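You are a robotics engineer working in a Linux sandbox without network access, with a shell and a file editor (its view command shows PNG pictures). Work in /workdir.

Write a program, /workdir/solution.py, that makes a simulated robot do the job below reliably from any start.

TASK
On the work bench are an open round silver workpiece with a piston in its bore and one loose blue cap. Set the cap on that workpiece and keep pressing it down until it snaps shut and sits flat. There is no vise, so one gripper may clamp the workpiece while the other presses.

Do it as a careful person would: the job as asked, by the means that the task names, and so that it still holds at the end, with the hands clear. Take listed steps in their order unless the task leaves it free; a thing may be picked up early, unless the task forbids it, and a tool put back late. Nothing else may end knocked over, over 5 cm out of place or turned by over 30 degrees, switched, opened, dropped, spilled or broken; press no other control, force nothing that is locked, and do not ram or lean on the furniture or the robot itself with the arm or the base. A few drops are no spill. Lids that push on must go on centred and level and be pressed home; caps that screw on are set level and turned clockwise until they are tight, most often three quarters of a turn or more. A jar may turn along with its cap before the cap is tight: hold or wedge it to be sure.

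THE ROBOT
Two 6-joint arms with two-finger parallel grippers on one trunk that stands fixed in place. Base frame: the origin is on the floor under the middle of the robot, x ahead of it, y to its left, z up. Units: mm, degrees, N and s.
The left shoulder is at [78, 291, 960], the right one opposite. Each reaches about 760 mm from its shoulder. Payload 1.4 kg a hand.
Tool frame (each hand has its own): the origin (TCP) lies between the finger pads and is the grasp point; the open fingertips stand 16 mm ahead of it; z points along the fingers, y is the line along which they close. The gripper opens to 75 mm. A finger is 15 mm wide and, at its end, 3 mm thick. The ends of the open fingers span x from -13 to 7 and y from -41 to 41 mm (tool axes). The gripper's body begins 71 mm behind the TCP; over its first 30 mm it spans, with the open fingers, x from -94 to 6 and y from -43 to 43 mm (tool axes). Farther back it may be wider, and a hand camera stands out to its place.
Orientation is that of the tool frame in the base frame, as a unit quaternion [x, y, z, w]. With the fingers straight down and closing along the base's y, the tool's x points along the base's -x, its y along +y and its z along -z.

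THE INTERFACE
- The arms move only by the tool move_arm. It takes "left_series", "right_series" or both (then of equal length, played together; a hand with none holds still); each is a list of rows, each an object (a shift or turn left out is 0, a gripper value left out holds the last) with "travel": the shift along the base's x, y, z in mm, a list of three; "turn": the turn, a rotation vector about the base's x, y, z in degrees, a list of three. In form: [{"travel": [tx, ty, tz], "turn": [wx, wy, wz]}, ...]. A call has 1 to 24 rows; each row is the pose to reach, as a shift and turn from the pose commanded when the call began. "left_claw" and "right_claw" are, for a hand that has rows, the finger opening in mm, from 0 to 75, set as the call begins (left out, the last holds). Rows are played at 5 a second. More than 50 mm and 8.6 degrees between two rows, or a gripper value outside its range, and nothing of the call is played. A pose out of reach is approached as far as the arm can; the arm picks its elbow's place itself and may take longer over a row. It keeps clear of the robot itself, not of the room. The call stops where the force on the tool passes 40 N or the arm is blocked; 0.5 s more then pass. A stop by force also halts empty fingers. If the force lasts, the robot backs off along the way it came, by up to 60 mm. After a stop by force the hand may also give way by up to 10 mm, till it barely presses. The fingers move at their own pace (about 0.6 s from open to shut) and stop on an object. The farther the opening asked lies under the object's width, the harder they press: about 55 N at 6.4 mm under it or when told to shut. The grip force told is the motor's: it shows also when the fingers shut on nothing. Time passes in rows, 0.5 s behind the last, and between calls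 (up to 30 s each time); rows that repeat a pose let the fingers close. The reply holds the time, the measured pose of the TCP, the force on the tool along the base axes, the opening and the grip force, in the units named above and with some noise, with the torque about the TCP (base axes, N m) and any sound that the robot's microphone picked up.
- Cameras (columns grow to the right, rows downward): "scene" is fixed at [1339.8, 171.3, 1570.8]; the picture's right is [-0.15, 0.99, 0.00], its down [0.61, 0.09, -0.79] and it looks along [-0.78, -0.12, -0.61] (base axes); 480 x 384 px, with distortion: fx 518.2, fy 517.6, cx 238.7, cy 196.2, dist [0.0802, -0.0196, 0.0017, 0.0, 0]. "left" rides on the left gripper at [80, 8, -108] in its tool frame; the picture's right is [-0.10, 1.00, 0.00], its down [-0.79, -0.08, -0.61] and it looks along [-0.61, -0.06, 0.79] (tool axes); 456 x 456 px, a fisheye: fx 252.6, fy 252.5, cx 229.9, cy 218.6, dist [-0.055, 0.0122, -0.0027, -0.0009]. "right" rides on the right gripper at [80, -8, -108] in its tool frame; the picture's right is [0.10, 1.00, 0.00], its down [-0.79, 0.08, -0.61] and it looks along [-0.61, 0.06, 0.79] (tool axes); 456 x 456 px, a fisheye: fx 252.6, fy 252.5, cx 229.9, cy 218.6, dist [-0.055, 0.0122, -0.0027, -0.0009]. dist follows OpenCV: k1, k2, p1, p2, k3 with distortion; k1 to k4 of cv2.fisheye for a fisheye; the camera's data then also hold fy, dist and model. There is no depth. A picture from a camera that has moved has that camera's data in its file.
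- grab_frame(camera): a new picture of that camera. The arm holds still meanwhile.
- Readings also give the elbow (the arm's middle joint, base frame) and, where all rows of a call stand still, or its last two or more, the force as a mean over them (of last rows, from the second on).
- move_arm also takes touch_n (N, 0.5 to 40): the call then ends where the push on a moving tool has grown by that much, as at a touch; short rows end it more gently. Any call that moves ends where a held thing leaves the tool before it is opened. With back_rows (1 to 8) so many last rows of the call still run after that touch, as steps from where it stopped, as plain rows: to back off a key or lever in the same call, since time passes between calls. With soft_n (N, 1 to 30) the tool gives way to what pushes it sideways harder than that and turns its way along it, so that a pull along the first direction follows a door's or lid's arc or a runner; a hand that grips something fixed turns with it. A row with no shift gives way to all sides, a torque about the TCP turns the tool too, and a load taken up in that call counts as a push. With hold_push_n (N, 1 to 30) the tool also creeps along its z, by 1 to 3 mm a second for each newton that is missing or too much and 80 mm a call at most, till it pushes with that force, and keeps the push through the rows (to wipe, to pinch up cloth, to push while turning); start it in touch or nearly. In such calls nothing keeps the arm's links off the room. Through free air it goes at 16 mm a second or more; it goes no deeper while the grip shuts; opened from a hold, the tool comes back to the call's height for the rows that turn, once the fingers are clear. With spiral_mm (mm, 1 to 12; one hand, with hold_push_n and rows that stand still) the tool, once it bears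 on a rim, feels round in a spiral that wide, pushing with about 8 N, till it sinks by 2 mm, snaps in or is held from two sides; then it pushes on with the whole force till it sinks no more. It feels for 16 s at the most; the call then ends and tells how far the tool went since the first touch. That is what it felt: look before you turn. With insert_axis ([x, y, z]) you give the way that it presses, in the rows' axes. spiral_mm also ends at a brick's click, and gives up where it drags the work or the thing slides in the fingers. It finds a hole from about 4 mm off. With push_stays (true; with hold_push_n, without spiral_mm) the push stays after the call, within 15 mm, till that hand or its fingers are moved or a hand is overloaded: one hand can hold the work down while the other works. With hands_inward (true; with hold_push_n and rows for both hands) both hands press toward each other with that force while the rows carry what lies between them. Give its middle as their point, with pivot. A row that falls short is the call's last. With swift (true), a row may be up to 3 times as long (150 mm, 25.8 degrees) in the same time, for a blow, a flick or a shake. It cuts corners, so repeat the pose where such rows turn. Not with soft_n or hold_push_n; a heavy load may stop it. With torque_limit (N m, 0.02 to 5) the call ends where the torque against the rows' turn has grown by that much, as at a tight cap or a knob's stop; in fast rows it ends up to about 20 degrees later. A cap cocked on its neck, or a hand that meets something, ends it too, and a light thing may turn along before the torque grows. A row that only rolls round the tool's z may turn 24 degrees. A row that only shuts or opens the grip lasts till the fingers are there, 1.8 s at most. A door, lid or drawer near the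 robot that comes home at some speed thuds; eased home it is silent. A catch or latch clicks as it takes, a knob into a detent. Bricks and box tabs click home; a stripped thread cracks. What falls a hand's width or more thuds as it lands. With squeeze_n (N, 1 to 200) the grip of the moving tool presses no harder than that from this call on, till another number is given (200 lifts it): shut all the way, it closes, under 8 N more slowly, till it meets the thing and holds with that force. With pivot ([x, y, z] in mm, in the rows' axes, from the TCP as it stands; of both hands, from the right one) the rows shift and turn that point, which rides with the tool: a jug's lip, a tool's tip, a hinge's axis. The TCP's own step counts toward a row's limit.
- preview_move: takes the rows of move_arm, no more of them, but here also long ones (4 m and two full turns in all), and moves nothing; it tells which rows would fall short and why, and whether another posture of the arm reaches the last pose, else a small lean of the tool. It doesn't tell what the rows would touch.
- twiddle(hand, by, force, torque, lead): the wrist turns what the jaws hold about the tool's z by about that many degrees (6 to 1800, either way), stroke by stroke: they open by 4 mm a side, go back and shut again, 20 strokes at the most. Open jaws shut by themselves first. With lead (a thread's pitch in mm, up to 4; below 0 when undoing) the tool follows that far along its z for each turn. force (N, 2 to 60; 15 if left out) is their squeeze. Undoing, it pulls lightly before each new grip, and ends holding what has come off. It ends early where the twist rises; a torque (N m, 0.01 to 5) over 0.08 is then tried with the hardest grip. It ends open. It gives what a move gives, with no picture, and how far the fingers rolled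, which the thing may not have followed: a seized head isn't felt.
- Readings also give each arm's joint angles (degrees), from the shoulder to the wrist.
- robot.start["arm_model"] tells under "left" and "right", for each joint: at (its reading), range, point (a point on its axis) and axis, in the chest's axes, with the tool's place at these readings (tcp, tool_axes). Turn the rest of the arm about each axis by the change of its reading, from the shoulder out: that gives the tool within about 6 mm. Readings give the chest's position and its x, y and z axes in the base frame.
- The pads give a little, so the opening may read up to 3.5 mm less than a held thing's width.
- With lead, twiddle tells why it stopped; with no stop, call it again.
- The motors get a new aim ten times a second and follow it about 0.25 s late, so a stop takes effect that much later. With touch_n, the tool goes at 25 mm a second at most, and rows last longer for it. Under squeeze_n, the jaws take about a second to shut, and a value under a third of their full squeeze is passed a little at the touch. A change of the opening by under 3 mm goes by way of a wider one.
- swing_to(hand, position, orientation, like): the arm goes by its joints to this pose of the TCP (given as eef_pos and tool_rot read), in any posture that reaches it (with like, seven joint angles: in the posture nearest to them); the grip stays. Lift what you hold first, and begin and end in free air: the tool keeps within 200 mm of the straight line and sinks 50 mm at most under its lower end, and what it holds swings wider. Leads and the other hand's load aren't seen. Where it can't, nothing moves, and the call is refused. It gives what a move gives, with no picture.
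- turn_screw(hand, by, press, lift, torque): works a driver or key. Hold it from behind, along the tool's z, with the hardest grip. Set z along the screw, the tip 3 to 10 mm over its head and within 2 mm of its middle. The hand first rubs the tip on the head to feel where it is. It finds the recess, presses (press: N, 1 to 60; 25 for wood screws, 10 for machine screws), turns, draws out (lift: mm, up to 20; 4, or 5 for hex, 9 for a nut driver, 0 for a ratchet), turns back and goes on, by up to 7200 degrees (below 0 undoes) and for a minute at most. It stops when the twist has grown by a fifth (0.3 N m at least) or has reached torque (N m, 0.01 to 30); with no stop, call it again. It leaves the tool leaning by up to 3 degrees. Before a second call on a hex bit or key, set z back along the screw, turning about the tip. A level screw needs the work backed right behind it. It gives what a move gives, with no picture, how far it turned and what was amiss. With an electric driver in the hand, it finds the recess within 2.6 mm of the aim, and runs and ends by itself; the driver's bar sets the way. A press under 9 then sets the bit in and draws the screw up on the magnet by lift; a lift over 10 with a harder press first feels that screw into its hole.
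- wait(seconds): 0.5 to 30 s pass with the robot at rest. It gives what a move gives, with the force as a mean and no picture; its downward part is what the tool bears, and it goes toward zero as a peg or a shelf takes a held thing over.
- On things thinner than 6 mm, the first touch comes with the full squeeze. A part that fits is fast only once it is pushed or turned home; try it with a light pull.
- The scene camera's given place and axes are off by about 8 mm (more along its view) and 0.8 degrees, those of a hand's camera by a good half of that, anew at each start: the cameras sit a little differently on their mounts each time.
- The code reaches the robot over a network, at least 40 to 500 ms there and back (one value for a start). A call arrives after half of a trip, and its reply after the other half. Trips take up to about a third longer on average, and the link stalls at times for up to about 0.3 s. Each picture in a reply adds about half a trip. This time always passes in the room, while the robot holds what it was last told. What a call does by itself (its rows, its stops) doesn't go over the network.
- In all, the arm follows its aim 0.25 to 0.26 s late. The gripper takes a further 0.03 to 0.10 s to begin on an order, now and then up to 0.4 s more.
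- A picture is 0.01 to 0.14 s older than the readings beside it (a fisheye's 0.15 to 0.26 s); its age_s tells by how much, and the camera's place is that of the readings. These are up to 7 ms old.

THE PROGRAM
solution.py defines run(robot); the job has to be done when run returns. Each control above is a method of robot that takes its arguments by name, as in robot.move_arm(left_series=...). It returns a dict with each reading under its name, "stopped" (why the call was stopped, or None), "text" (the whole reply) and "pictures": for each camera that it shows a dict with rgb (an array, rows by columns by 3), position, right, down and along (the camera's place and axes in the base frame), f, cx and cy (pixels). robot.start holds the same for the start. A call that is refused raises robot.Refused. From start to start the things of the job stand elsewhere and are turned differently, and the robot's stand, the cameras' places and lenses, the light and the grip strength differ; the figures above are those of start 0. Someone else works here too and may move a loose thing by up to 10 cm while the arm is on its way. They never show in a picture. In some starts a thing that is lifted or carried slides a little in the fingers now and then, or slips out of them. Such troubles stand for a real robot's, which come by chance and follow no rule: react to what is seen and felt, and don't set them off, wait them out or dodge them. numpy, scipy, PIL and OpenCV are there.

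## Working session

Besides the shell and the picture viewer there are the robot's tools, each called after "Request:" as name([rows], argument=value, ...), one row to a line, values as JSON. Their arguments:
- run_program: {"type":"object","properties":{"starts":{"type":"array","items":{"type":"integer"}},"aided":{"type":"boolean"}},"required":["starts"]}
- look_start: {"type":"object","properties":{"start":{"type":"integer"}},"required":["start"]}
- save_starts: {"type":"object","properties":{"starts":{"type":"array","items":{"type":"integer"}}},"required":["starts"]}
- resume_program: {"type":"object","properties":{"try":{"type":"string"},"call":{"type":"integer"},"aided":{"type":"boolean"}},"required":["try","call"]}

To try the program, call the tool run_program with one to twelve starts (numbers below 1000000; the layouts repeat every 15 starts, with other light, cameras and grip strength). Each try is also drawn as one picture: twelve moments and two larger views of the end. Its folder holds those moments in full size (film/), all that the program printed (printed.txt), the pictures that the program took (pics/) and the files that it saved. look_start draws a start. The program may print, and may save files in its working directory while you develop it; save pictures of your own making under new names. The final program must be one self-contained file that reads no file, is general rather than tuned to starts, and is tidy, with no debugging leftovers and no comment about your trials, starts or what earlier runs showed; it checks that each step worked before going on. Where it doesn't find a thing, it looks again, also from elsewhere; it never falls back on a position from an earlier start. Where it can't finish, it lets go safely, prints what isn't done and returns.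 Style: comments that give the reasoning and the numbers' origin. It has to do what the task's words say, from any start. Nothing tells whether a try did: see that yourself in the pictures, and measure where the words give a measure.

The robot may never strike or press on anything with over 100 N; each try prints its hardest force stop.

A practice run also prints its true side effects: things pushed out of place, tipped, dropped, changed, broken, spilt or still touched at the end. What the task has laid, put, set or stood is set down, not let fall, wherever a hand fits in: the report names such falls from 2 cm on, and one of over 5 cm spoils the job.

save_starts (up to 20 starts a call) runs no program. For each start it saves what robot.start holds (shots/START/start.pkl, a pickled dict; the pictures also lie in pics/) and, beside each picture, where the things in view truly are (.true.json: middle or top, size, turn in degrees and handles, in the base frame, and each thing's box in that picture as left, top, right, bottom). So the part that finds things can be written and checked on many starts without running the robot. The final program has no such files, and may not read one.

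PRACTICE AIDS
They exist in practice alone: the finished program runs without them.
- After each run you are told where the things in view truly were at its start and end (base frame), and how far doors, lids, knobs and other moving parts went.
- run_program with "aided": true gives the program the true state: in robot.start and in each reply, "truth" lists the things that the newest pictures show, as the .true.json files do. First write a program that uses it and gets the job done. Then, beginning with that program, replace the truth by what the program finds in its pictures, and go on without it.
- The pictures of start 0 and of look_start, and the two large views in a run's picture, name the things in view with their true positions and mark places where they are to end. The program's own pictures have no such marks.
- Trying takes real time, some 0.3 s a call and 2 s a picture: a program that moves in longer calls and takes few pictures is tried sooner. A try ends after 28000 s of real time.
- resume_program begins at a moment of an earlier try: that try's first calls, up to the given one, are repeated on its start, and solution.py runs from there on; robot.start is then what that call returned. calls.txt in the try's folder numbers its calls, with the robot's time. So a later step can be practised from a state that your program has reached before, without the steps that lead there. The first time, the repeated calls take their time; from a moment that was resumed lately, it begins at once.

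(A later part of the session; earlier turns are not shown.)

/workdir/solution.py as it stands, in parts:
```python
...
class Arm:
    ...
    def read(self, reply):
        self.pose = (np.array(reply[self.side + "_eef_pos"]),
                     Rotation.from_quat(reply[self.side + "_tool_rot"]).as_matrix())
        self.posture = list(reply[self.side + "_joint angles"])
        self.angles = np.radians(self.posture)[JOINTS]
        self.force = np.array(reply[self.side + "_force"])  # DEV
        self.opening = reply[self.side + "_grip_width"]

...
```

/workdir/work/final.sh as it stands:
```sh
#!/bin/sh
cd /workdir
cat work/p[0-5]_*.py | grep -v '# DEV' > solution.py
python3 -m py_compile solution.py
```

```bash
cd /workdir && sh work/final.sh && wc -l solution.py && awk 'length>120' solution.py | head; grep -n "dbg\|truth\|DEV\|open(\|pickle" solution.py | head; python -c "import ast;ast.parse(open('solution.py').read())"; sed -n 1,400p solution.py
```

```text
1234 solution.py
"""Set the blue cap on the silver workpiece and press it home.

The hands' cameras find both parts by their known outlines. One hand takes the cap by its sides; if it
can't reach the workpiece, it leaves the cap on the bench for the other. The cap is brought over the
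workpiece by pictures that show both, set on the rim, drawn across until its spigot drops into the bore,
and pressed straight down until it is heard to snap. The workpiece stays put under such a push, so it
needs no clamp. Lengths are in mm, in the base frame unless said otherwise.
"""
import cv2
import numpy as np
from scipy.ndimage import gaussian_filter, map_coordinates
from scipy.optimize import least_squares, minimize
from scipy.spatial.transform import Rotation

UP = np.array([0.0, 0.0, 1.0])


def unit(v):
    return v / np.linalg.norm(v, axis=-1, keepdims=True)


def level(v):
    """The horizontal part of a vector."""
    return v * np.array([1.0, 1.0, 0.0])


def tilt(axis):
    """Degrees from the vertical."""
    return np.degrees(np.arccos(min(axis[2], 1.0)))


def turn(rotvec):
    return Rotation.from_rotvec(rotvec).as_matrix()


# ---------------------------------------------------------------- pictures

def camera_pose(picture):
    axes = np.column_stack([picture["right"], picture["down"], picture["along"]])
    return np.array(picture["position"], float), Rotation.from_matrix(axes).as_matrix()


class View:
    """One picture with its camera, at the given pose or at a corrected one."""

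    def __init__(self, picture, pose=None):
        self.rgb = picture["rgb"].astype(np.float32)
        self.eye, self.axes = pose or camera_pose(picture)
        self.focal = np.array([picture["f"], picture["fy"]])
        self.centre = np.array([picture["cx"], picture["cy"]])
        self.dist = np.array(picture["dist"], float)
        self.fisheye = picture["model"] == "fisheye"
        self.grey = gaussian_filter(self.rgb.mean(2), 0.5)

    def project(self, points):
        x, y, z = np.moveaxis((points - self.eye) @ self.axes, -1, 0)
        k = self.dist
        if self.fisheye:
            radius = np.hypot(x, y) + 1e-9
            angle = np.arctan2(radius, z)
            scale = angle * np.polyval([k[3], k[2], k[1], k[0], 1.0], angle ** 2) / radius
            u, v = x * scale, y * scale
        else:
            x, y = x / z, y / z
            r2 = x * x + y * y
            scale = np.polyval([k[4], k[1], k[0], 1.0], r2)
            u = x * scale + 2 * k[2] * x * y + k[3] * (r2 + 2 * x * x)
            v = y * scale + 2 * k[3] * x * y + k[2] * (r2 + 2 * y * y)
        return np.stack([u, v], -1) * self.focal + self.centre

    def rays(self, pixels):
        undistort = cv2.fisheye.undistortPoints if self.fisheye else cv2.undistortPoints
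        lens = np.array([[self.focal[0], 0, self.centre[0]], [0, self.focal[1], self.centre[1]], [0, 0, 1]])
        flat = undistort(np.array(pixels, float).reshape(-1, 1, 2), lens, self.dist)[:, 0]
        return unit(np.c_[flat, np.ones(len(flat))] @ self.axes.T)

    def outline(self, points, tangents):
        """Pixels of points on a curve, and the curve's normals in the picture (to its left)."""
        pixels = self.project(points)
        run = unit(self.project(points + 0.2 * tangents) - pixels)
        return pixels, np.stack([run[..., 1], -run[..., 0]], -1)


def sample(image, pixels):
    return map_coordinates(image, [pixels[..., 1], pixels[..., 0]], order=1, mode="nearest")


def rise(image, pixels, normals, half=0.7):
    """How much the image grows across an edge, along its normals."""
    return sample(image, pixels + half * normals) - sample(image, pixels - half * normals)


def snap_to_edges(image, pixels, normals, reach):
    """For each outline point the steepest rise within `reach` pixels: its place and its height."""
    steps = np.arange(-reach, reach + 0.01, 0.25)
    rises = rise(image, pixels[:, None] + steps[:, None] * normals[:, None], normals[:, None])
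    height = rises.max(1)
    # The middle of the peak's upper part is steadier than its very top.
    peak = np.clip(rises - 0.6 * height[:, None], 0, None) * (np.abs(steps - steps[rises.argmax(1), None]) < 1.6)
    found = (peak * steps).sum(1) / (peak.sum(1) + 1e-9)
    return pixels + found[:, None] * normals, height


# ---------------------------------------------------------------- the fingers

def finger_outline(opening):
    """Points and tangents (tool frame) of the fingertips' outline as the hand's camera sees it.
    Measured in its pictures: the end is 12 mm wide and 2.7 mm thick; going back, the finger
    thickens by 0.18 and widens by 0.78 mm a mm."""
    points, tangents = [], []
    for side in (1, -1):
        inner = side * opening / 2
        corners = np.array([[-6 - 0.78 * 20, inner, -4], [-6, inner, 16], [6, inner, 16],
                            [6, inner + side * 2.7, 16], [6, inner + side * (2.7 + 0.18 * 22), -6]])
        for a, b, count in zip(corners, corners[1:], (12, 4, 3, 12)):
            points += [a + (b - a) * (i + 0.5) / count for i in range(count)]
            tangents += [side * unit(b - a)] * count
    return np.array(points), np.array(tangents)


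def find_mount(view, pose, opening):
    """The camera sits some mm off on its mount. Find the offset (camera axes) that puts the dark,
    open fingers where the picture shows them, and the share of their outline that agrees."""
    points, tangents = finger_outline(opening)
    points, tangents = pose[0] + points @ pose[1].T, tangents @ pose[1].T
    normals = view.outline(points, tangents)[1]
    shade = np.log(view.grey + 8)
    steps = np.arange(-12.0, 12.1, 0.75)
    grid = np.stack(np.meshgrid(steps, steps, np.arange(-13.5, 13.6, 1.5)), -1).reshape(-1, 3)
    pixels = view.project(points - (grid @ view.axes.T)[:, None])
    mount = grid[np.clip(rise(shade, pixels, normals, 1.3), -0.3, 0.3).mean(1).argmax()]

    def drawn(p):     # the offset, and a small roll of the picture about the fingertips
        middle = points.mean(0)
        return view.project(middle + (points - middle) @ turn(view.axes[:, 2] * p[3]).T - view.axes @ p[:3])

    p = np.r_[mount, 0.0]
    for reach in (2.5, 1.5):
        edges, height = snap_to_edges(view.grey, drawn(p), normals, reach)
        weight = np.clip(height / 8, 0, 1)
        p = least_squares(lambda q: np.r_[weight * ((drawn(q) - edges) * normals).sum(1), 20 * q[3]],
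                          p, loss="soft_l1", f_scale=0.3, x_scale=[1, 1, 1, 0.01]).x
    agrees = (np.abs(((drawn(p) - edges) * normals).sum(1)) < 0.7) & (height > 4)
    return p[:3], agrees.mean()


# ---------------------------------------------------------------- moving

JOINTS = [0, 1, 3, 4, 5, 6]      # the readings hold a dummy third joint
# N m per radian with which a joint is pulled toward its aim, from how the arm gives under load.
JOINT_STIFFNESS = np.array([80.0, 80.0, 80.0, 10.0, 10.0, 10.0])
ROW_MM, ROW_DEG, MAX_ROWS = 42.0, 7.0, 24     # inside move_arm's 50 mm and 8.6 degrees a row


class Setback(Exception):
    """A step did not work; the job goes on from a fresh look."""


class Lost(Setback):
    """A part is not where it was, nor near there."""


def turn_between(start, end):
    return Rotation.from_matrix(end @ start.T).as_rotvec()


def pose_gap(start, end):
    return np.r_[end[0] - start[0], turn_between(start[1], end[1])]


def shifted(pose, step):
    return pose[0] + step[:3], turn(step[3:]) @ pose[1]


class Arm:
    """One arm: its kinematics, its camera, its last readings and the pose it was last told to take.

    The hand truly lies up to 30 mm and 6 degrees from its readings. The shift does no harm as long
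    as the hand steers by its own camera. The turn is learnt from the level cap and kept in `skew`."""

    def __init__(self, side, start):
        self.side = side
        model = start["arm_model"][side]
        chest, axes = np.array(start["chest position"]), np.array(start["chest axes"])
        self.at = np.radians(model["at"])[JOINTS]
        self.points = chest + np.array(model["point"])[JOINTS] @ axes
        self.axes = unit(np.array(model["axis"])[JOINTS] @ axes)
        self.tool = (chest + np.array(model["tcp"]) @ axes,
                     Rotation.from_matrix((np.array(model["tool_axes"]) @ axes).T).as_matrix())
        self.foot, shoulder, elbow, wrist = self.points[:4]
        self.shoulder = np.linalg.norm(level(shoulder - self.foot)), shoulder[2]
        self.span = np.linalg.norm(elbow - shoulder) + np.linalg.norm(wrist - elbow)
        from_wrist = self.tool[0] - wrist
        along = from_wrist @ self.tool[1][:, 2]
        self.from_wrist = np.array([np.sqrt(from_wrist @ from_wrist - along ** 2), 0.0, along])
        self.outward = np.array([0.0, np.sign(self.foot[1]), 0.0])
        self.read(start)
        self.aim = self.home = self.pose
        eye, eye_axes = camera_pose(start["pictures"][side])
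        self.camera = (eye - self.pose[0]) @ self.pose[1], self.pose[1].T @ eye_axes      # in the tool frame
        self.mount, self.mount_agreement, self.skew = np.zeros(3), 0.0, np.eye(3)
        self.least_reserve = 22.0        # until the skew is known: 6 degrees shift the wrist that far

    def read(self, reply):
        self.pose = (np.array(reply[self.side + "_eef_pos"]),
                     Rotation.from_quat(reply[self.side + "_tool_rot"]).as_matrix())
        self.posture = list(reply[self.side + "_joint angles"])
        self.angles = np.radians(self.posture)[JOINTS]
        self.opening = reply[self.side + "_grip_width"]

    @property
    def tcp(self):
        return self.pose[0]

    @property
    def hand(self):
        """The tool's axes as they truly lie."""
        return self.pose[1] @ self.skew

    def pose_in(self, picture):
        """The tool's pose as it read when the hand took this picture."""
        eye, eye_axes = camera_pose(picture)
        axes = eye_axes @ self.camera[1].T
        return eye - axes @ self.camera[0], axes

    def view(self, picture):
        """The hand's picture with its camera where it truly was."""
        tcp, axes = self.pose_in(picture)
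        hand = axes @ self.skew
        return View(picture, (tcp + hand @ (self.camera[0] + self.camera[1] @ self.mount), hand @ self.camera[1]))

    def calibrate(self, picture):
        """Learn the camera's seat from the open fingers, if they show better than before."""
        offset, agreement = find_mount(self.view(picture), (self.tcp, self.hand), self.opening)
        if agreement > max(self.mount_agreement, 0.5):
            self.mount, self.mount_agreement = self.mount + offset, agreement

    def level_by(self, cap):
        """Learn the skew from a cap that truly lies level, unless that would make it over 10 degrees.
        Gives the cap's top as it then lies."""
        tip = turn(np.cross(cap.axis, UP))
        skew = self.pose[1].T @ tip @ self.hand
        if np.degrees(Rotation.from_matrix(skew).magnitude()) > 10:
            return cap.top
        self.skew = skew
        return self.tcp + tip @ (cap.top - self.tcp)

    def forward(self, angles):
        """The tool's pose at these joint angles, and its Jacobian (mm and radians)."""
        spin, shift, lines = np.eye(3), np.zeros(3), []
        for point, axis, angle in zip(self.points, self.axes, angles - self.at):
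            lines.append((spin @ point + shift, spin @ axis))
            step = turn(axis * angle)
            shift, spin = shift + spin @ (point - step @ point), spin @ step
        tcp = spin @ self.tool[0] + shift
        jacobian = np.array([np.r_[np.cross(axis, tcp - point), axis] for point, axis in lines]).T
        return (tcp, spin @ self.tool[1]), jacobian

    def heading(self, place):
        return unit(level(place - self.foot))

    def distance(self, place):
        return np.linalg.norm(level(place - self.foot), axis=-1)

    def attitude(self, place, lean):
        """True tool axes with the fingers pointing away from the arm's foot, leaning that many
        degrees out of the vertical, and closing along a horizontal line."""
        ahead, lean = self.heading(place), np.radians(lean)
        z = ahead * np.sin(lean) - UP * np.cos(lean)
        y = np.cross(UP, ahead)
        return np.column_stack([np.cross(y, z), y, z])

    def reserve(self, place, attitude):
        """How many mm the arm could still stretch with the TCP there. The skew (and 5 mm of sag) set the
        true wrist off the one that is read. With less reserve than 0.7 of that, the true hand hardly
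        follows any more, and the elbow may run into its stop."""
        wrists = place - np.array([attitude @ self.skew.T, attitude]) @ self.from_wrist
        read, true = self.span - np.hypot(self.distance(wrists) - self.shoulder[0], wrists[:, 2] - self.shoulder[1])
        return read - max(0.7 * abs(read - true - 5.0) - 4.0, 0.0)

    def lean_for(self, place, point, reserve):
        """The least lean at which this point of the tool gets to the place with so much reserve."""
        for lean in np.arange(0.0, 80.0, 0.5):
            attitude = self.attitude(place, lean)
            if self.reserve(place - attitude @ point, attitude) >= reserve:
                break
        return lean

    def aim_for(self, place, attitude):
        """The pose to command for a place, drawn toward the arm's foot as far as the reach demands."""
        while self.reserve(place, attitude) < self.least_reserve:
            place = place - self.heading(place) * (self.least_reserve + 0.1 - self.reserve(place, attitude))
        return place, attitude @ self.skew.T

    def gentle_step(self, shift):
        """The step of the aim that shifts the TCP so with the least motion of the joints, at the
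        cost of a little lean. At a fixed lean, 1 mm outward has shoulder and elbow work against each
        other by up to 10 mm, which turns into height as soon as one of them sticks."""
        (tcp, axes), jacobian = self.forward(self.angles)
        levers = np.diag(np.maximum(np.linalg.norm(jacobian[:3], axis=0), 100.0))
        # In mm a radian: leaning (about the tool's y) counts like a joint's motion, other turns far more.
        turning = np.array([[2000.0], [200.0], [2000.0]]) * (axes.T @ jacobian[3:])
        terms = np.vstack([30 * jacobian[:3], levers, turning])
        return jacobian @ np.linalg.lstsq(terms, np.r_[30 * shift, np.zeros(9)], rcond=None)[0]

    def spring_for(self, newtons):
        """The step of the aim at which the soft joints press straight down with this force.
        An aim plainly below the tool would also shove it outward, by half as much again."""
        pose, jacobian = self.forward(self.angles)
        torques = jacobian[:3].T @ (-UP * newtons) / 1000.0
        return pose_gap(pose, self.forward(self.angles + torques / JOINT_STIFFNESS)[0])


class Rig:
    """Both arms behind move_arm, addressed by absolute poses."""

    def __init__(self, robot):
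        self.robot = robot
        self.arms = [Arm(side, robot.start) for side in ("right", "left")]
        self.snapped = False

    def other(self, arm):
        return self.arms[arm is self.arms[0]]

    def listen(self, reply):
        self.snapped |= any(line.startswith("heard") and "snap" in line for line in reply["text"].splitlines())
        return reply

    def picture(self, arm):
        """A new picture from the hand. The arm creeps on after a move, so its pose is renewed too."""
        reply = self.listen(self.robot.grab_frame(camera=arm.side))
        arm.pose = arm.pose_in(reply["pictures"][arm.side])
        return reply["pictures"][arm.side]

    def play(self, paths, claws=None, **options):
        """Take the aims of the arms in `paths` through these poses, a row each."""
        for arm, path in paths.items():
            options[arm.side + "_series"] = [{"travel": gap[:3].tolist(), "turn": np.degrees(gap[3:]).tolist()}
                                             for gap in (pose_gap(arm.aim, pose) for pose in path)]
        for arm, opening in (claws or {}).items():
            options[arm.side + "_claw"] = float(opening)
        try:
            reply = self.listen(self.robot.move_arm(**options))
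        except self.robot.Refused as refusal:
            raise Setback(str(refusal))
        for arm in self.arms:
            arm.read(reply)
        for arm, path in paths.items():
            # After a stop, or a row out of reach, the robot counts on from about where the tool is.
            cut_back = reply["stopped"] or arm.side + " hand out of reach" in reply["text"]
            arm.aim = arm.pose if cut_back else path[-1]
        if reply["stopped"]:
            raise Setback(reply["stopped"])

    def anchor(self, arm):
        """After a stop under load the robot's aim lies up to 15 mm from ours. A swing to the
        very pose that the hand is in, in free air, moves nothing and makes them agree again."""
        try:
            self.robot.swing_to(hand=arm.side, position=arm.tcp.tolist(), like=arm.posture,
                                orientation=Rotation.from_matrix(arm.pose[1]).as_quat().tolist())
        except self.robot.Refused:
            return
        arm.aim = arm.pose

    def move(self, aims, claws=None, row_mm=ROW_MM, rest=2, free=True, **options):
        """Take the aims straight to new poses, and rest there for some rows. After a long move the
        hand sways on in the joints' play for a second more, which the readings don't show."""
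        gaps = {arm: pose_gap(arm.aim, aim) for arm, aim in aims.items()}
        if free and any(np.linalg.norm(gap[:3]) > 25 for gap in gaps.values()):
            rest += 6
        rows = max(max(np.linalg.norm(gap[:3]) / row_mm, np.degrees(np.linalg.norm(gap[3:])) / ROW_DEG, 1.0)
                   for gap in gaps.values())
        shares = np.r_[np.linspace(0.0, 1.0, int(np.ceil(rows)) + 1)[1:], np.ones(rest)]
        paths = {arm: [shifted(arm.aim, gap * share) for share in shares] for arm, gap in gaps.items()}
        for first in range(0, len(shares), MAX_ROWS):
            self.play({arm: path[first:first + MAX_ROWS] for arm, path in paths.items()}, claws, **options)

    def nudge(self, arm, step, **options):
        """Shift the aim by a few mm, gently: a jerk makes the sticking joints jump."""
        self.move({arm: (arm.aim[0] + step, arm.aim[1])}, row_mm=3.0, **options)

    def swing(self, arm, place):
        """Head for a place by the first joint alone, which keeps the tool's height and reach."""
        spin = turn(np.cross(arm.heading(arm.tcp), arm.heading(place)))
        self.move({arm: (arm.foot + spin @ (arm.aim[0] - arm.foot), spin @ arm.aim[1])}, row_mm=8.0)

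    def bear(self, arm, newtons):
        """Let the tool bear straight down with a light force, or with none."""
        self.move({arm: shifted(arm.pose, arm.spring_for(newtons))}, row_mm=5.0, free=False)

    def stroke(self, arm, newtons):
        """Press straight down with a force that rises, stays for a second and eases off again.
        This takes one call, since an arm that stays under such a load counts as blocked."""
        pushes = np.r_[np.linspace(4.0, newtons, 9), np.full(4, newtons), np.linspace(newtons, 3.0, 9), 3.0, 3.0]
        self.play({arm: [shifted(arm.pose, arm.spring_for(push)) for push in pushes]})

    def go(self, arm, place, attitude, within=(3.0, 4.0), row_mm=20.0, **options):
        """Bring the TCP to a place in free air, within so many mm (sideways, in height).
        Friction holds the tool up to 3 mm beside its aim and 15 mm above or below it,
        so the aim is moved on by what the readings still lack."""
```

```bash
cd /workdir && sed -n 400,830p solution.py
```

```text
        so the aim is moved on by what the readings still lack."""
        place, axes = arm.aim_for(place, attitude)
        if np.linalg.norm(place - arm.tcp) > 12 or np.degrees(np.linalg.norm(turn_between(arm.aim[1], axes))) > 2.2:
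            self.move({arm: (place, axes)}, row_mm=row_mm, **options)
        stuck = False
        for _ in range(16):
            miss, height = place - arm.tcp, arm.tcp[2]
            off_side, off_height = np.linalg.norm(miss[:2]) > within[0], abs(miss[2]) > within[1]
            if not off_side and not off_height:
                return
            lift = 0.65 * miss[2] + 1.5 * np.sign(miss[2]) * (stuck and off_height)
            step = np.clip((0.75 if off_side else 0.3) * level(miss) + UP * lift, -6.0, 6.0)
            self.move({arm: shifted(arm.aim, arm.gentle_step(step))}, row_mm=3.0)
            stuck = abs(arm.tcp[2] - height) < 0.7
            if np.linalg.norm(arm.aim[0] - arm.tcp) > 36:        # the joints then push with over 4 N
                raise Setback("the %s hand is held up" % arm.side)

    def lower(self, arm, place):
        """Come straight down in small steps until the TCP is there or something bears it."""
        for _ in range(30):
            miss = place - arm.tcp
            if miss[2] > -0.5 or arm.tcp[2] - arm.aim[0][2] > 21:
                return
            self.nudge(arm, 0.6 * level(miss) - UP * np.clip(-0.4 * miss[2], 2.5, 6.0))


# ---------------------------------------------------------------- the two parts

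# Both parts are 40 mm across. A part's place is the middle of its top; depths count down from there.
RADIUS = 20.0
DISC, CAP_HEIGHT, SPIGOT_RADIUS = 10.0, 13.0, 12.0      # the cap: a disc on a short spigot
WORK_HEIGHT, GROOVE = 25.0, 9.3                         # the workpiece, and the groove round its side
EDGE = 0.2                       # the edges are broken, so outlines lie this far inside the corners
# Ways in which a fallen cap may lean: 40 and 70 degrees from the vertical, all round.
TIPPED = [np.array([np.sin(tip) * np.cos(way), np.sin(tip) * np.sin(way), np.cos(tip)])
          for tip in np.radians([40, 70]) for way in np.radians(np.arange(0, 360, 45))]


class Sighting:
    """A part as fitted to one picture, and how well the picture bears it out (0 to 1)."""

    def __init__(self, top, axis, quality):
        self.top, self.axis, self.quality = top, axis, quality


def facing(top, axis, eye):
    """Axes of a round part (as rows): toward the eye, sideways, and along its axis."""
    side = unit(np.cross(axis, eye - top))
    return np.stack([np.cross(side, axis), side, np.broadcast_to(axis, side.shape)], -2)


def arc(radius, depth, first, last, count):
    """Points and tangents of an arc, in a part's axes; angles in degrees from the near side."""
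    angles = np.radians(first + (last - first) * (np.arange(count) + 0.5) / count)
    cos, sin, sense = np.cos(angles), np.sin(angles), np.sign(last - first)
    return np.stack([np.c_[radius * cos, radius * sin, np.full(count, -depth)],
                     sense * np.c_[-sin, cos, np.zeros(count)]], 1)


def flanks(radius, upper, lower, distance, count):
    """The same for the two straight sides of a cylinder seen from that distance."""
    near = radius ** 2 / distance
    wide = np.sqrt(radius ** 2 - near ** 2)
    return np.array([[[near, side * wide, -depth], [0.0, 0.0, side]]
                     for side in (1, -1) for depth in np.linspace(upper, lower, count)])


def cylinder_outline(radius, upper, lower, eye, count):
    """Its outline against the background, anticlockwise as seen from `eye` (in the part's axes)."""
    end = np.degrees(np.arccos(radius / eye[0]))
    top = (end, 360 - end) if eye[2] > -upper else (end, -end)
    bottom = (-end, end) if eye[2] > -lower else (360 - end, end)
    return np.concatenate([arc(radius - EDGE, upper + EDGE, *top, count),
                           arc(radius - EDGE, lower - EDGE, *bottom, count),
                           flanks(radius, upper + 1.0, lower - 1.0, eye[0], count // 5)])


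def cap_outline(eye):
    """The cap's outline: that of the disc and, where it shows below the disc, the spigot's."""
    def crosses(points, radius, upper, lower):      # whether the line of sight meets that cylinder
        along = points[:, None] + np.linspace(-40, 40, 161)[:, None] * unit(points - eye)[:, None]
        return ((np.hypot(along[..., 0], along[..., 1]) < radius)
                & (along[..., 2] < -upper) & (along[..., 2] > -lower)).any(1)

    disc = cylinder_outline(RADIUS, 0.0, DISC, eye, 40)
    spigot = cylinder_outline(SPIGOT_RADIUS, DISC - 1.0, CAP_HEIGHT, eye, 20)
    return np.concatenate([disc[~crosses(disc[:, 0], SPIGOT_RADIUS + 1.0, DISC - 1.0, CAP_HEIGHT)],
                           spigot[~crosses(spigot[:, 0], RADIUS, 0.0, DISC + 0.5)]])


def red_and_blue(view):
    """The two channels, balanced so that grey things, light or dark, have as much of each."""
    red, blue = view.rgb[..., 0], view.rgb[..., 2]
    return red * np.median((blue / (red + 1))[view.grey > 60]), blue


def blueness(view):
    """About 0.6 on the cap's side, 0.2 or more on its top, which mirrors the room, and under 0.1
    on grey metal."""
    red, blue = red_and_blue(view)
    return (blue - red) / (blue + red + 20)


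def fit_cap(view, top, axis=UP, firmness=1.0):
    """Fit the cap's outline to the blue edges near a guess. Its known size gives the distance.
    `firmness` is how hard the axis is held to the guess."""
    # Scaled so, the bright top and the dark side stand out about equally from the grey round them.
    red, blue = red_and_blue(view)
    drab = gaussian_filter((red - blue) / ((red + blue + 20) / 150) ** 0.75, 0.5)
    scale = view.focal[0] / np.linalg.norm(top - view.eye)        # pixels a mm
    guess = axis
    for reach in (5 * scale + 1, 3 * scale + 1, 2.5, 1.5):
        axes = facing(top, axis, view.eye)
        eye = axes @ (view.eye - top)
        if not 2 * RADIUS < eye[0] < 3000:
            return Sighting(top, axis, 0.0)
        points, tangents = np.moveaxis(cap_outline(eye) @ axes, 1, 0)
        pixels, normals = view.outline(top + points, tangents)
        edges, height = snap_to_edges(drab, pixels, -normals, reach)
        edges -= 0.25 * normals       # the blur lets the brighter bench eat so many pixels of the cap
        weight = np.clip(height / (0.6 * max(np.median(height), 5.0)), 0, 1) ** 2

        def misfit(p):
            tip = turn(p[3:] @ axes[:2])
            miss = ((view.project(top + p[:3] + points @ tip.T) - edges) * normals).sum(1)
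            return np.r_[weight * miss, 8 * firmness * (tip @ axis - guess)]

        fit = least_squares(misfit, np.zeros(5), loss="soft_l1", f_scale=0.3, x_scale=[1, 1, 1, 0.03, 0.03])
        top, axis = top + fit.x[:3], turn(fit.x[3:] @ axes[:2]) @ axis
    agrees = (np.abs(fit.fun[:-3]) < 0.8) & (weight > 0.4)
    inside = (sample(blueness(view), (pixels + 2 * pixels.mean(0)) / 3) > 0.12).mean()
    return Sighting(top, axis, agrees.mean() * inside)


def find_caps(view, axes=(UP,)):
    """Every blue patch that has the cap's outline, with its axis near one of those given."""
    count, labels, stats, middles = cv2.connectedComponentsWithStats((blueness(view) > 0.28).astype(np.uint8))
    found = []
    for i in range(1, count):
        if not 40 < stats[i, cv2.CC_STAT_AREA] < 12000:
            continue
        ray = view.rays(middles[i])[0]
        side = unit(np.cross(ray, UP))
        spread = view.rays(np.argwhere(labels == i)[:, ::-1]) @ np.column_stack([side, np.cross(ray, side)])
        distance = 2 * RADIUS / (np.ptp(spread, axis=0).max() + 1 / view.focal[0])
        firmness = (distance / 150) ** 3 if len(axes) == 1 else 0.05
        fits = [fit_cap(view, view.eye + ray * distance + axis * DISC / 2, axis, firmness) for axis in axes]
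        found.append(max(fits, key=lambda cap: cap.quality))
    return [cap for cap in found if cap.quality > 0.5]


def upside_down(view, cap):
    """Whether the spigot's ring shows on the cap's upper face. The plain top strays from an even
    shading by under 6 %, the ring by over 15 %. From under 15 degrees too little of the face shows."""
    rings = np.concatenate([arc(radius, 0.0, 0, 360, 24)[:, 0] for radius in (4, 6, 8, 10, 12)])
    pixels = view.project(cap.top + rings @ facing(cap.top, cap.axis, view.eye))
    shade = sample(gaussian_filter(np.log(view.rgb[..., 2] + 10), 0.7), pixels)
    plane = np.c_[np.ones(len(pixels)), pixels]
    uneven = np.abs(shade - plane @ np.linalg.lstsq(plane, shade, rcond=None)[0]).mean()
    return uneven > 0.11 and tilt(unit(view.eye - cap.top)) < 75


# The workpiece's edges, in its own axes: the rim, the bore, the groove round its side, its foot,
# its sides and the piston's pin. Each run of six points is judged as one stretch.
WORK_EDGES = np.concatenate([
    arc(19.9, 0.3, 0, 360, 48), arc(13.1, 0.0, -55, 55, 12), arc(12.4, 0.7, 55, 305, 24),
    arc(RADIUS, GROOVE, -75, 75, 18), arc(19.8, WORK_HEIGHT - 0.4, -75, 75, 18),
    flanks(RADIUS, 1.5, WORK_HEIGHT - 2.0, 150.0, 18), flanks(3.0, 1.5, 4.0, 150.0, 3)])


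def edge_field(view):
    """Silver on aluminium gives faint edges, now light, now dark. So only their direction is
    kept, as a complex number of twice its angle, scaled by the contrast round about. Coloured
    things are left out."""
    shade = np.log(view.grey + 20)
    slope = cv2.Sobel(shade, cv2.CV_32F, 1, 0) + 1j * cv2.Sobel(shade, cv2.CV_32F, 0, 1)
    power, lit = np.abs(slope) ** 2, view.grey > 60
    field = slope ** 2 / (gaussian_filter(power, 1.5) + 3 * np.percentile(power[lit], 40))
    hue = np.diff(np.log(view.rgb + 20), axis=2)
    coloured = np.linalg.norm(hue - np.median(hue[lit], 0), axis=2) > 0.35
    field[cv2.dilate(coloured.astype(np.uint8), np.ones((5, 5))) > 0] = 0
    return field


def work_match(view, field, tops, axis):
    """How well the field runs along the workpiece's edges, for each of these places. Plain
    stripes count for nothing, and one strong stretch can't make up for the others."""
    edges = WORK_EDGES @ facing(tops, axis, view.eye)[..., None, :, :]
    pixels, normals = view.outline(tops[..., None, :] + edges[..., 0, :], edges[..., 1, :])
    seen = sample(field, pixels)
    agreement = ((seen - seen.mean(-1, keepdims=True)) * (normals[..., 0] - 1j * normals[..., 1]) ** 2).real
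    return np.tanh(agreement.reshape(*tops.shape[:-1], -1, 6).mean(-1) / 0.5).mean(-1)


def sight_axes(view, place):
    """Axes (as rows) along the line of sight to a place, sideways, and upward in the picture."""
    ray = unit(place - view.eye)
    side = unit(np.cross(UP, ray))
    return np.array([ray, side, np.cross(ray, side)])


def hidden_share(view, hidden, tops):
    """How much of the edges of a workpiece at each of these places lies in the mask `hidden`."""
    edges = tops[..., None, :] + WORK_EDGES[:, 0] @ facing(tops, UP, view.eye)
    return sample(hidden, view.project(edges)).mean(-1)


def fit_work(view, field, guess, price):
    """Refine a guess of the workpiece's place; the function `price` tells what speaks against a place."""
    # Steps that move the outline by about a pixel: along the view, across it, and tipping.
    distance = np.linalg.norm(guess - view.eye)
    pixel = distance / view.focal[0]
    steps = pixel * sight_axes(view, guess) * [[distance / RADIUS], [1.0], [1.0]]
    tips = pixel / RADIUS * facing(guess, UP, view.eye)[:2]

    def cost(p, field):
        top, axis = guess + p[:3] @ steps, turn(p[3:] @ tips) @ UP
        return 0.05 * (p[3:] ** 2).sum() + price(top) - work_match(view, field, top, axis)

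    p = np.zeros(5)
    for blur in (1.5, 0.7):
        fit = minimize(cost, p, args=(gaussian_filter(field, blur),), method="Nelder-Mead",
                       options={"initial_simplex": p + blur * np.eye(6, 5), "xatol": 0.03, "fatol": 1e-4})
        p = fit.x
    return Sighting(guess + p[:3] @ steps, UP, -fit.fun)


def track_work(view, guess):
    """Measure the workpiece under the held cap, within some mm of a guess. With the rim hidden, the
    groove may pass for it. So what is hidden counts as a fair match, lest the fit slip out from
    under the cap, and straying from the guess has its price."""
    field, axes = edge_field(view), sight_axes(view, guess)
    hidden = gaussian_filter((field == 0).astype(float), 1.0)

    def price(tops):
        stray = (tops - guess) @ axes.T / [6.0, 8.0, 4.0]
        return 0.03 * (stray ** 2).sum(-1) - 0.4 * hidden_share(view, hidden, tops)

    grid = np.meshgrid(np.arange(-6, 7, 3), np.arange(-9, 10), np.arange(-6, 7))
    tops = guess + np.stack(grid, -1).reshape(-1, 3) @ axes
    scores = work_match(view, gaussian_filter(field, 1.2), tops, UP) - price(tops)
    return fit_work(view, field, tops[scores.argmax()], price)


def bench_share(view, known, spots, radii):
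    """For each spot, how much of these rings round it has the shade that the bench has round
    `known`. The floor is about half as bright; the median passes over the bench's slots."""
    def rings(middles, radii):
        return view.project(middles[..., None, :] + np.concatenate([arc(r, 0.0, 0, 360, 16)[:, 0] for r in radii]))

    shade = np.log(cv2.medianBlur(view.rgb.astype(np.uint8), 9) + 20.0)
    usual = np.median([sample(shade[..., i], rings(known, (40, 50))) for i in range(3)], axis=1)
    alike = np.pad((np.abs(shade - usual).max(2) < 0.3)[1:-1, 1:-1], 1)       # nothing outside the picture
    return sample(alike.astype(float), rings(spots, radii)).mean(-1)


def find_work(view, around, within, heights, allowed=None):
    """The best match at most `within` mm from a place, within `heights` mm of its height, and
    among the places that the function `allowed` lets pass."""
    field = edge_field(view)
    soft = gaussian_filter(field, 1.2)
    # Try every second pixel, at distances 7 % apart; beyond 450 mm too little of it shows.
    rays = view.rays(np.argwhere(view.grey[::2, ::2] > 30)[:, ::-1] * 2)
    distances = np.linalg.norm(around - view.eye) * 1.07 ** np.arange(-15, 16)
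    tops = (view.eye + rays[:, None] * distances[(distances > 80) & (distances < 450), None]).reshape(-1, 3)
    tops = tops[(np.linalg.norm((tops - around)[:, :2], axis=1) < within)
                & (np.abs(tops[:, 2] - around[2]) < heights + 0.035 * abs(view.eye[2] - around[2]))]
    if allowed and len(tops):
        tops = tops[allowed(tops)]
    if not len(tops):
        return Sighting(around, UP, 0.0)
    scores = np.concatenate([work_match(view, soft, part, UP) for part in np.array_split(tops, len(tops) // 2000 + 1)])
    found = []
    for _ in range(3):
        best = tops[scores.argmax()]
        # Its bore looks much like the whole of it farther off, so it is held to the height expected.
        found.append(fit_work(view, field, best, lambda top: 0.05 * ((top[2] - around[2]) / heights) ** 4))
        scores[np.linalg.norm(unit(tops - view.eye) - unit(best - view.eye), axis=1) * view.focal[0] < 6] = -1
    return max(found, key=lambda work: work.quality)


def gap_under(view, cap):
    """How high the cap's disc stands over the rim of a workpiece right under it, judged by the
    thin line of the groove; and how many times that line stands out from the plain side."""
    gaps = np.arange(-3.0, 7.0, 0.1)
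    ring = arc(RADIUS, DISC + GROOVE, -60, 60, 40)[:, 0] @ facing(cap.top, cap.axis, view.eye)
    shade = np.log(view.grey + 20)
    above, on, below = (sample(shade, view.project(cap.top + ring - (gaps[:, None, None] + step) * cap.axis))
                        for step in (-1.0, 0.0, 1.0))
    # The groove is dark in places and glints in others; glints must not outweigh the rest.
    line = np.sqrt(np.abs(on - (above + below) / 2)).mean(1)
    line = gaussian_filter(line, 3.0)
    return gaps[line.argmax()], line.max() / np.median(line)


# ---------------------------------------------------------------- the job

APEX = np.array([6.0, 0.0, 16.0])     # the lowest corner of the leaning fingertips (tool frame)
# The corner is aimed 6 mm below the disc's top (it sags 1 mm more as the fingers shut) and just
# past its middle, where the pads touch it. Less deep than GOOD_DEPTHS the hold is slight; deeper,
# the fingertips land on the rim before the cap is home.
GRIP_DEPTH, GRIP_PAST, GOOD_DEPTHS = 6.0, 0.5, (5.2, 8.4)
# Two openings, and how far aside each needs the workpiece: half of it, a finger, and the radius.
OPEN, NARROW, ROOM, LEAST_ROOM = 66.0, 50.0, 62.0, 52.0
# The pads hold 0.6 N for each newton of squeeze. Held loosely, the cap swivels under 3 N at its edge.
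FIRM, LOOSE = 30.0, 9.0
# The hand leans outward to reach. Its camera hangs under it: at 52 degrees that clears the bench by
# 7 mm when the cap is taken, and at 61 degrees by as much when the cap lies on the workpiece.
# At less than 40 degrees the held cap hides the rim from the camera.
LEAST_LEAN, BENCH_LEAN, WORK_LEAN = 40.0, 52.0, 61.0
CLEARANCE = 17.0                 # over the rim in carrying: a cap that slips out then falls 42 mm
# Qualities of a fit. The cap scores about 1 and other blue things up to 0.8; the workpiece scores
# 0.55 to 0.8 and other edges up to 0.6. Less will do for a part that shows about where it was.
CAP_SURE, CAP_SEEN = 0.88, 0.7
WORK_SURE, WORK_SEEN, WORK_STILL_THERE = 0.65, 0.53, 0.4
NEARBY = 110.0                   # someone may move a part by 100 mm
# Along the line of sight the workpiece may seem 3 mm nearer or 4 mm farther than it is, but the bore
# takes the spigot from just 2 mm off. So the cap is landed to one side and drawn across the bore,
# from and to these mm beyond its middle: outward, and at a second try inward.
SWEEPS = ((-7.5, 3.5), (3.5, -9.0))
PUSHES = (13.0, 18.0, 24.0)      # the snap takes under 10 N, and the workpiece stays put under 24
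ATTEMPTS = 14                    # a handover uses up one, a cap that slips out two


class Unfinished(Exception):
    """The job can't be done."""


class Job:
    def __init__(self, robot):
        self.rig = Rig(robot)
        self.arm = self.rig.arms[0]      # the one at work
        self.cap = self.work = None      # the middles of their tops, as last seen standing
        self.tipped = False              # whether the loose cap leans on something
        self.held = None                 # the cap's top and axis in the tool frame
        self.bench_picture = None        # the bench round the cap, before it was taken
        self.landings = self.handovers = 0
        self.made_room = False           # whether the workpiece has been drawn aside

    # ---- looking

    def plausible(self, tops):
        """Whether parts there lie below the resting hands, and not far beyond the arms' 760 mm."""
        return np.any([(np.linalg.norm(tops - arm.foot, axis=-1) < 830) & (tops[..., 2] < arm.home[0][2] - 80)
                       for arm in self.rig.arms], 0)

    def caps_in(self, view):
        """The caps that seem to lie flat. If none does, those that lean near its last place."""
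        def near(cap):
            return np.linalg.norm(cap.top - self.cap) < NEARBY

        caps = [cap for cap in find_caps(view) if self.plausible(cap.top)]
        if self.cap is None:
            return [cap for cap in caps if cap.quality > CAP_SURE]
        return ([cap for cap in caps + [fit_cap(view, self.cap)]
                 if cap.quality > (CAP_SEEN if near(cap) else CAP_SURE) and abs(cap.top[2] - self.cap[2]) < 70]
                or [cap for cap in find_caps(view, TIPPED) if near(cap)])

    def seek_work(self, view, around, within, heights):
        """A wide search, kept to what stands on the bench and within reach."""
        def allowed(tops):
            on_bench = bench_share(view, around - UP * WORK_HEIGHT, tops - UP * WORK_HEIGHT, (30, 40)) > 0.45
            return on_bench & self.plausible(tops)

        return find_work(view, around, within, heights, allowed)

    def on_work(self, top):
        return np.linalg.norm(level(top - self.work)) < 1.5 * RADIUS

    def room(self, arm, top):
        """How far aside the workpiece stands from the fingers that take a cap there, or from the
        camera that hangs 135 mm behind them."""
        ahead, way = arm.heading(top), self.work - top
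        return abs(way @ np.cross(UP, ahead)) if -180 < way @ ahead < 28 else np.inf

    def survey(self):
        """Find both parts roughly, with the hands at their resting height: first round the place
        where the cap last showed, or straight ahead, then farther to the sides and nearer by."""
        rig = self.rig
        cap = None
        middle = np.array([rig.arms[0].span + 150, 0.0, 0.0]) if self.cap is None else self.cap
        for aside, nearer in ((100, 0), (70, 70), (190, 0), (160, 150), (300, 30), (420, 100)):
            aims = {}
            for arm in rig.arms:
                place = level(middle) + arm.outward * aside + UP * arm.home[0][2]
                place = place - arm.heading(place) * (110 + nearer)
                aims[arm] = arm.aim_for(place, arm.attitude(place, 22.0))
            rig.move(aims, claws={arm: 75.0 for arm in rig.arms})
            views = []
            for arm in rig.arms:
                picture = rig.picture(arm)
                arm.calibrate(picture)
                views.append(arm.view(picture))
            # The nearer a thing, the better its measure.
            caps = [(found.quality / np.linalg.norm(found.top - view.eye), found.top)
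                    for view in views for found in self.caps_in(view)]
            cap = max(caps, key=lambda pair: pair[0])[1] if caps else cap
            if cap is None:
                continue
            middle = cap
            works = [self.seek_work(view, cap + UP * (WORK_HEIGHT - CAP_HEIGHT), 400, 40) for view in views]
            work = max(works, key=lambda found: found.quality)
            if work.quality > WORK_SEEN:
                self.cap, self.work = cap, work.top
                return
            if self.work is not None and np.linalg.norm(level(cap - self.work)) < 2.5 * RADIUS:
                self.cap = cap           # the cap hides the workpiece
                return
        raise Unfinished("the %s is nowhere to be seen" % ("cap" if cap is None else "workpiece"))

    def sight_work(self, view, within, heights):
        """Measure the workpiece near its last place, else as far off as someone may have moved it."""
        near = find_work(view, self.work, within, heights)
        far = near if near.quality > WORK_SURE else self.seek_work(view, self.work, NEARBY + 30, max(heights, 8))
        if far.quality > max(WORK_SEEN, near.quality + 0.08):
            return far
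        return near if near.quality > WORK_STILL_THERE else None

    def sight_both(self):
        """Measure the loose cap and, where it shows, the workpiece. Gives the picture."""
        arm = self.arm
        picture = self.rig.picture(arm)
        if arm.mount_agreement < 0.8:
            arm.calibrate(picture)
        view = arm.view(picture)
        caps = [cap for cap in self.caps_in(view) if np.linalg.norm(cap.top - self.cap) < 2 * NEARBY]
        if not caps:
            raise Lost("the cap is out of sight")
        cap = max(caps, key=lambda found: found.quality - np.linalg.norm(found.top - self.cap) / 500)
        self.cap, self.tipped = cap.top, tilt(cap.axis) > 22
        # On the bench the cap lies level, which shows the true vertical, and the workpiece's height.
```

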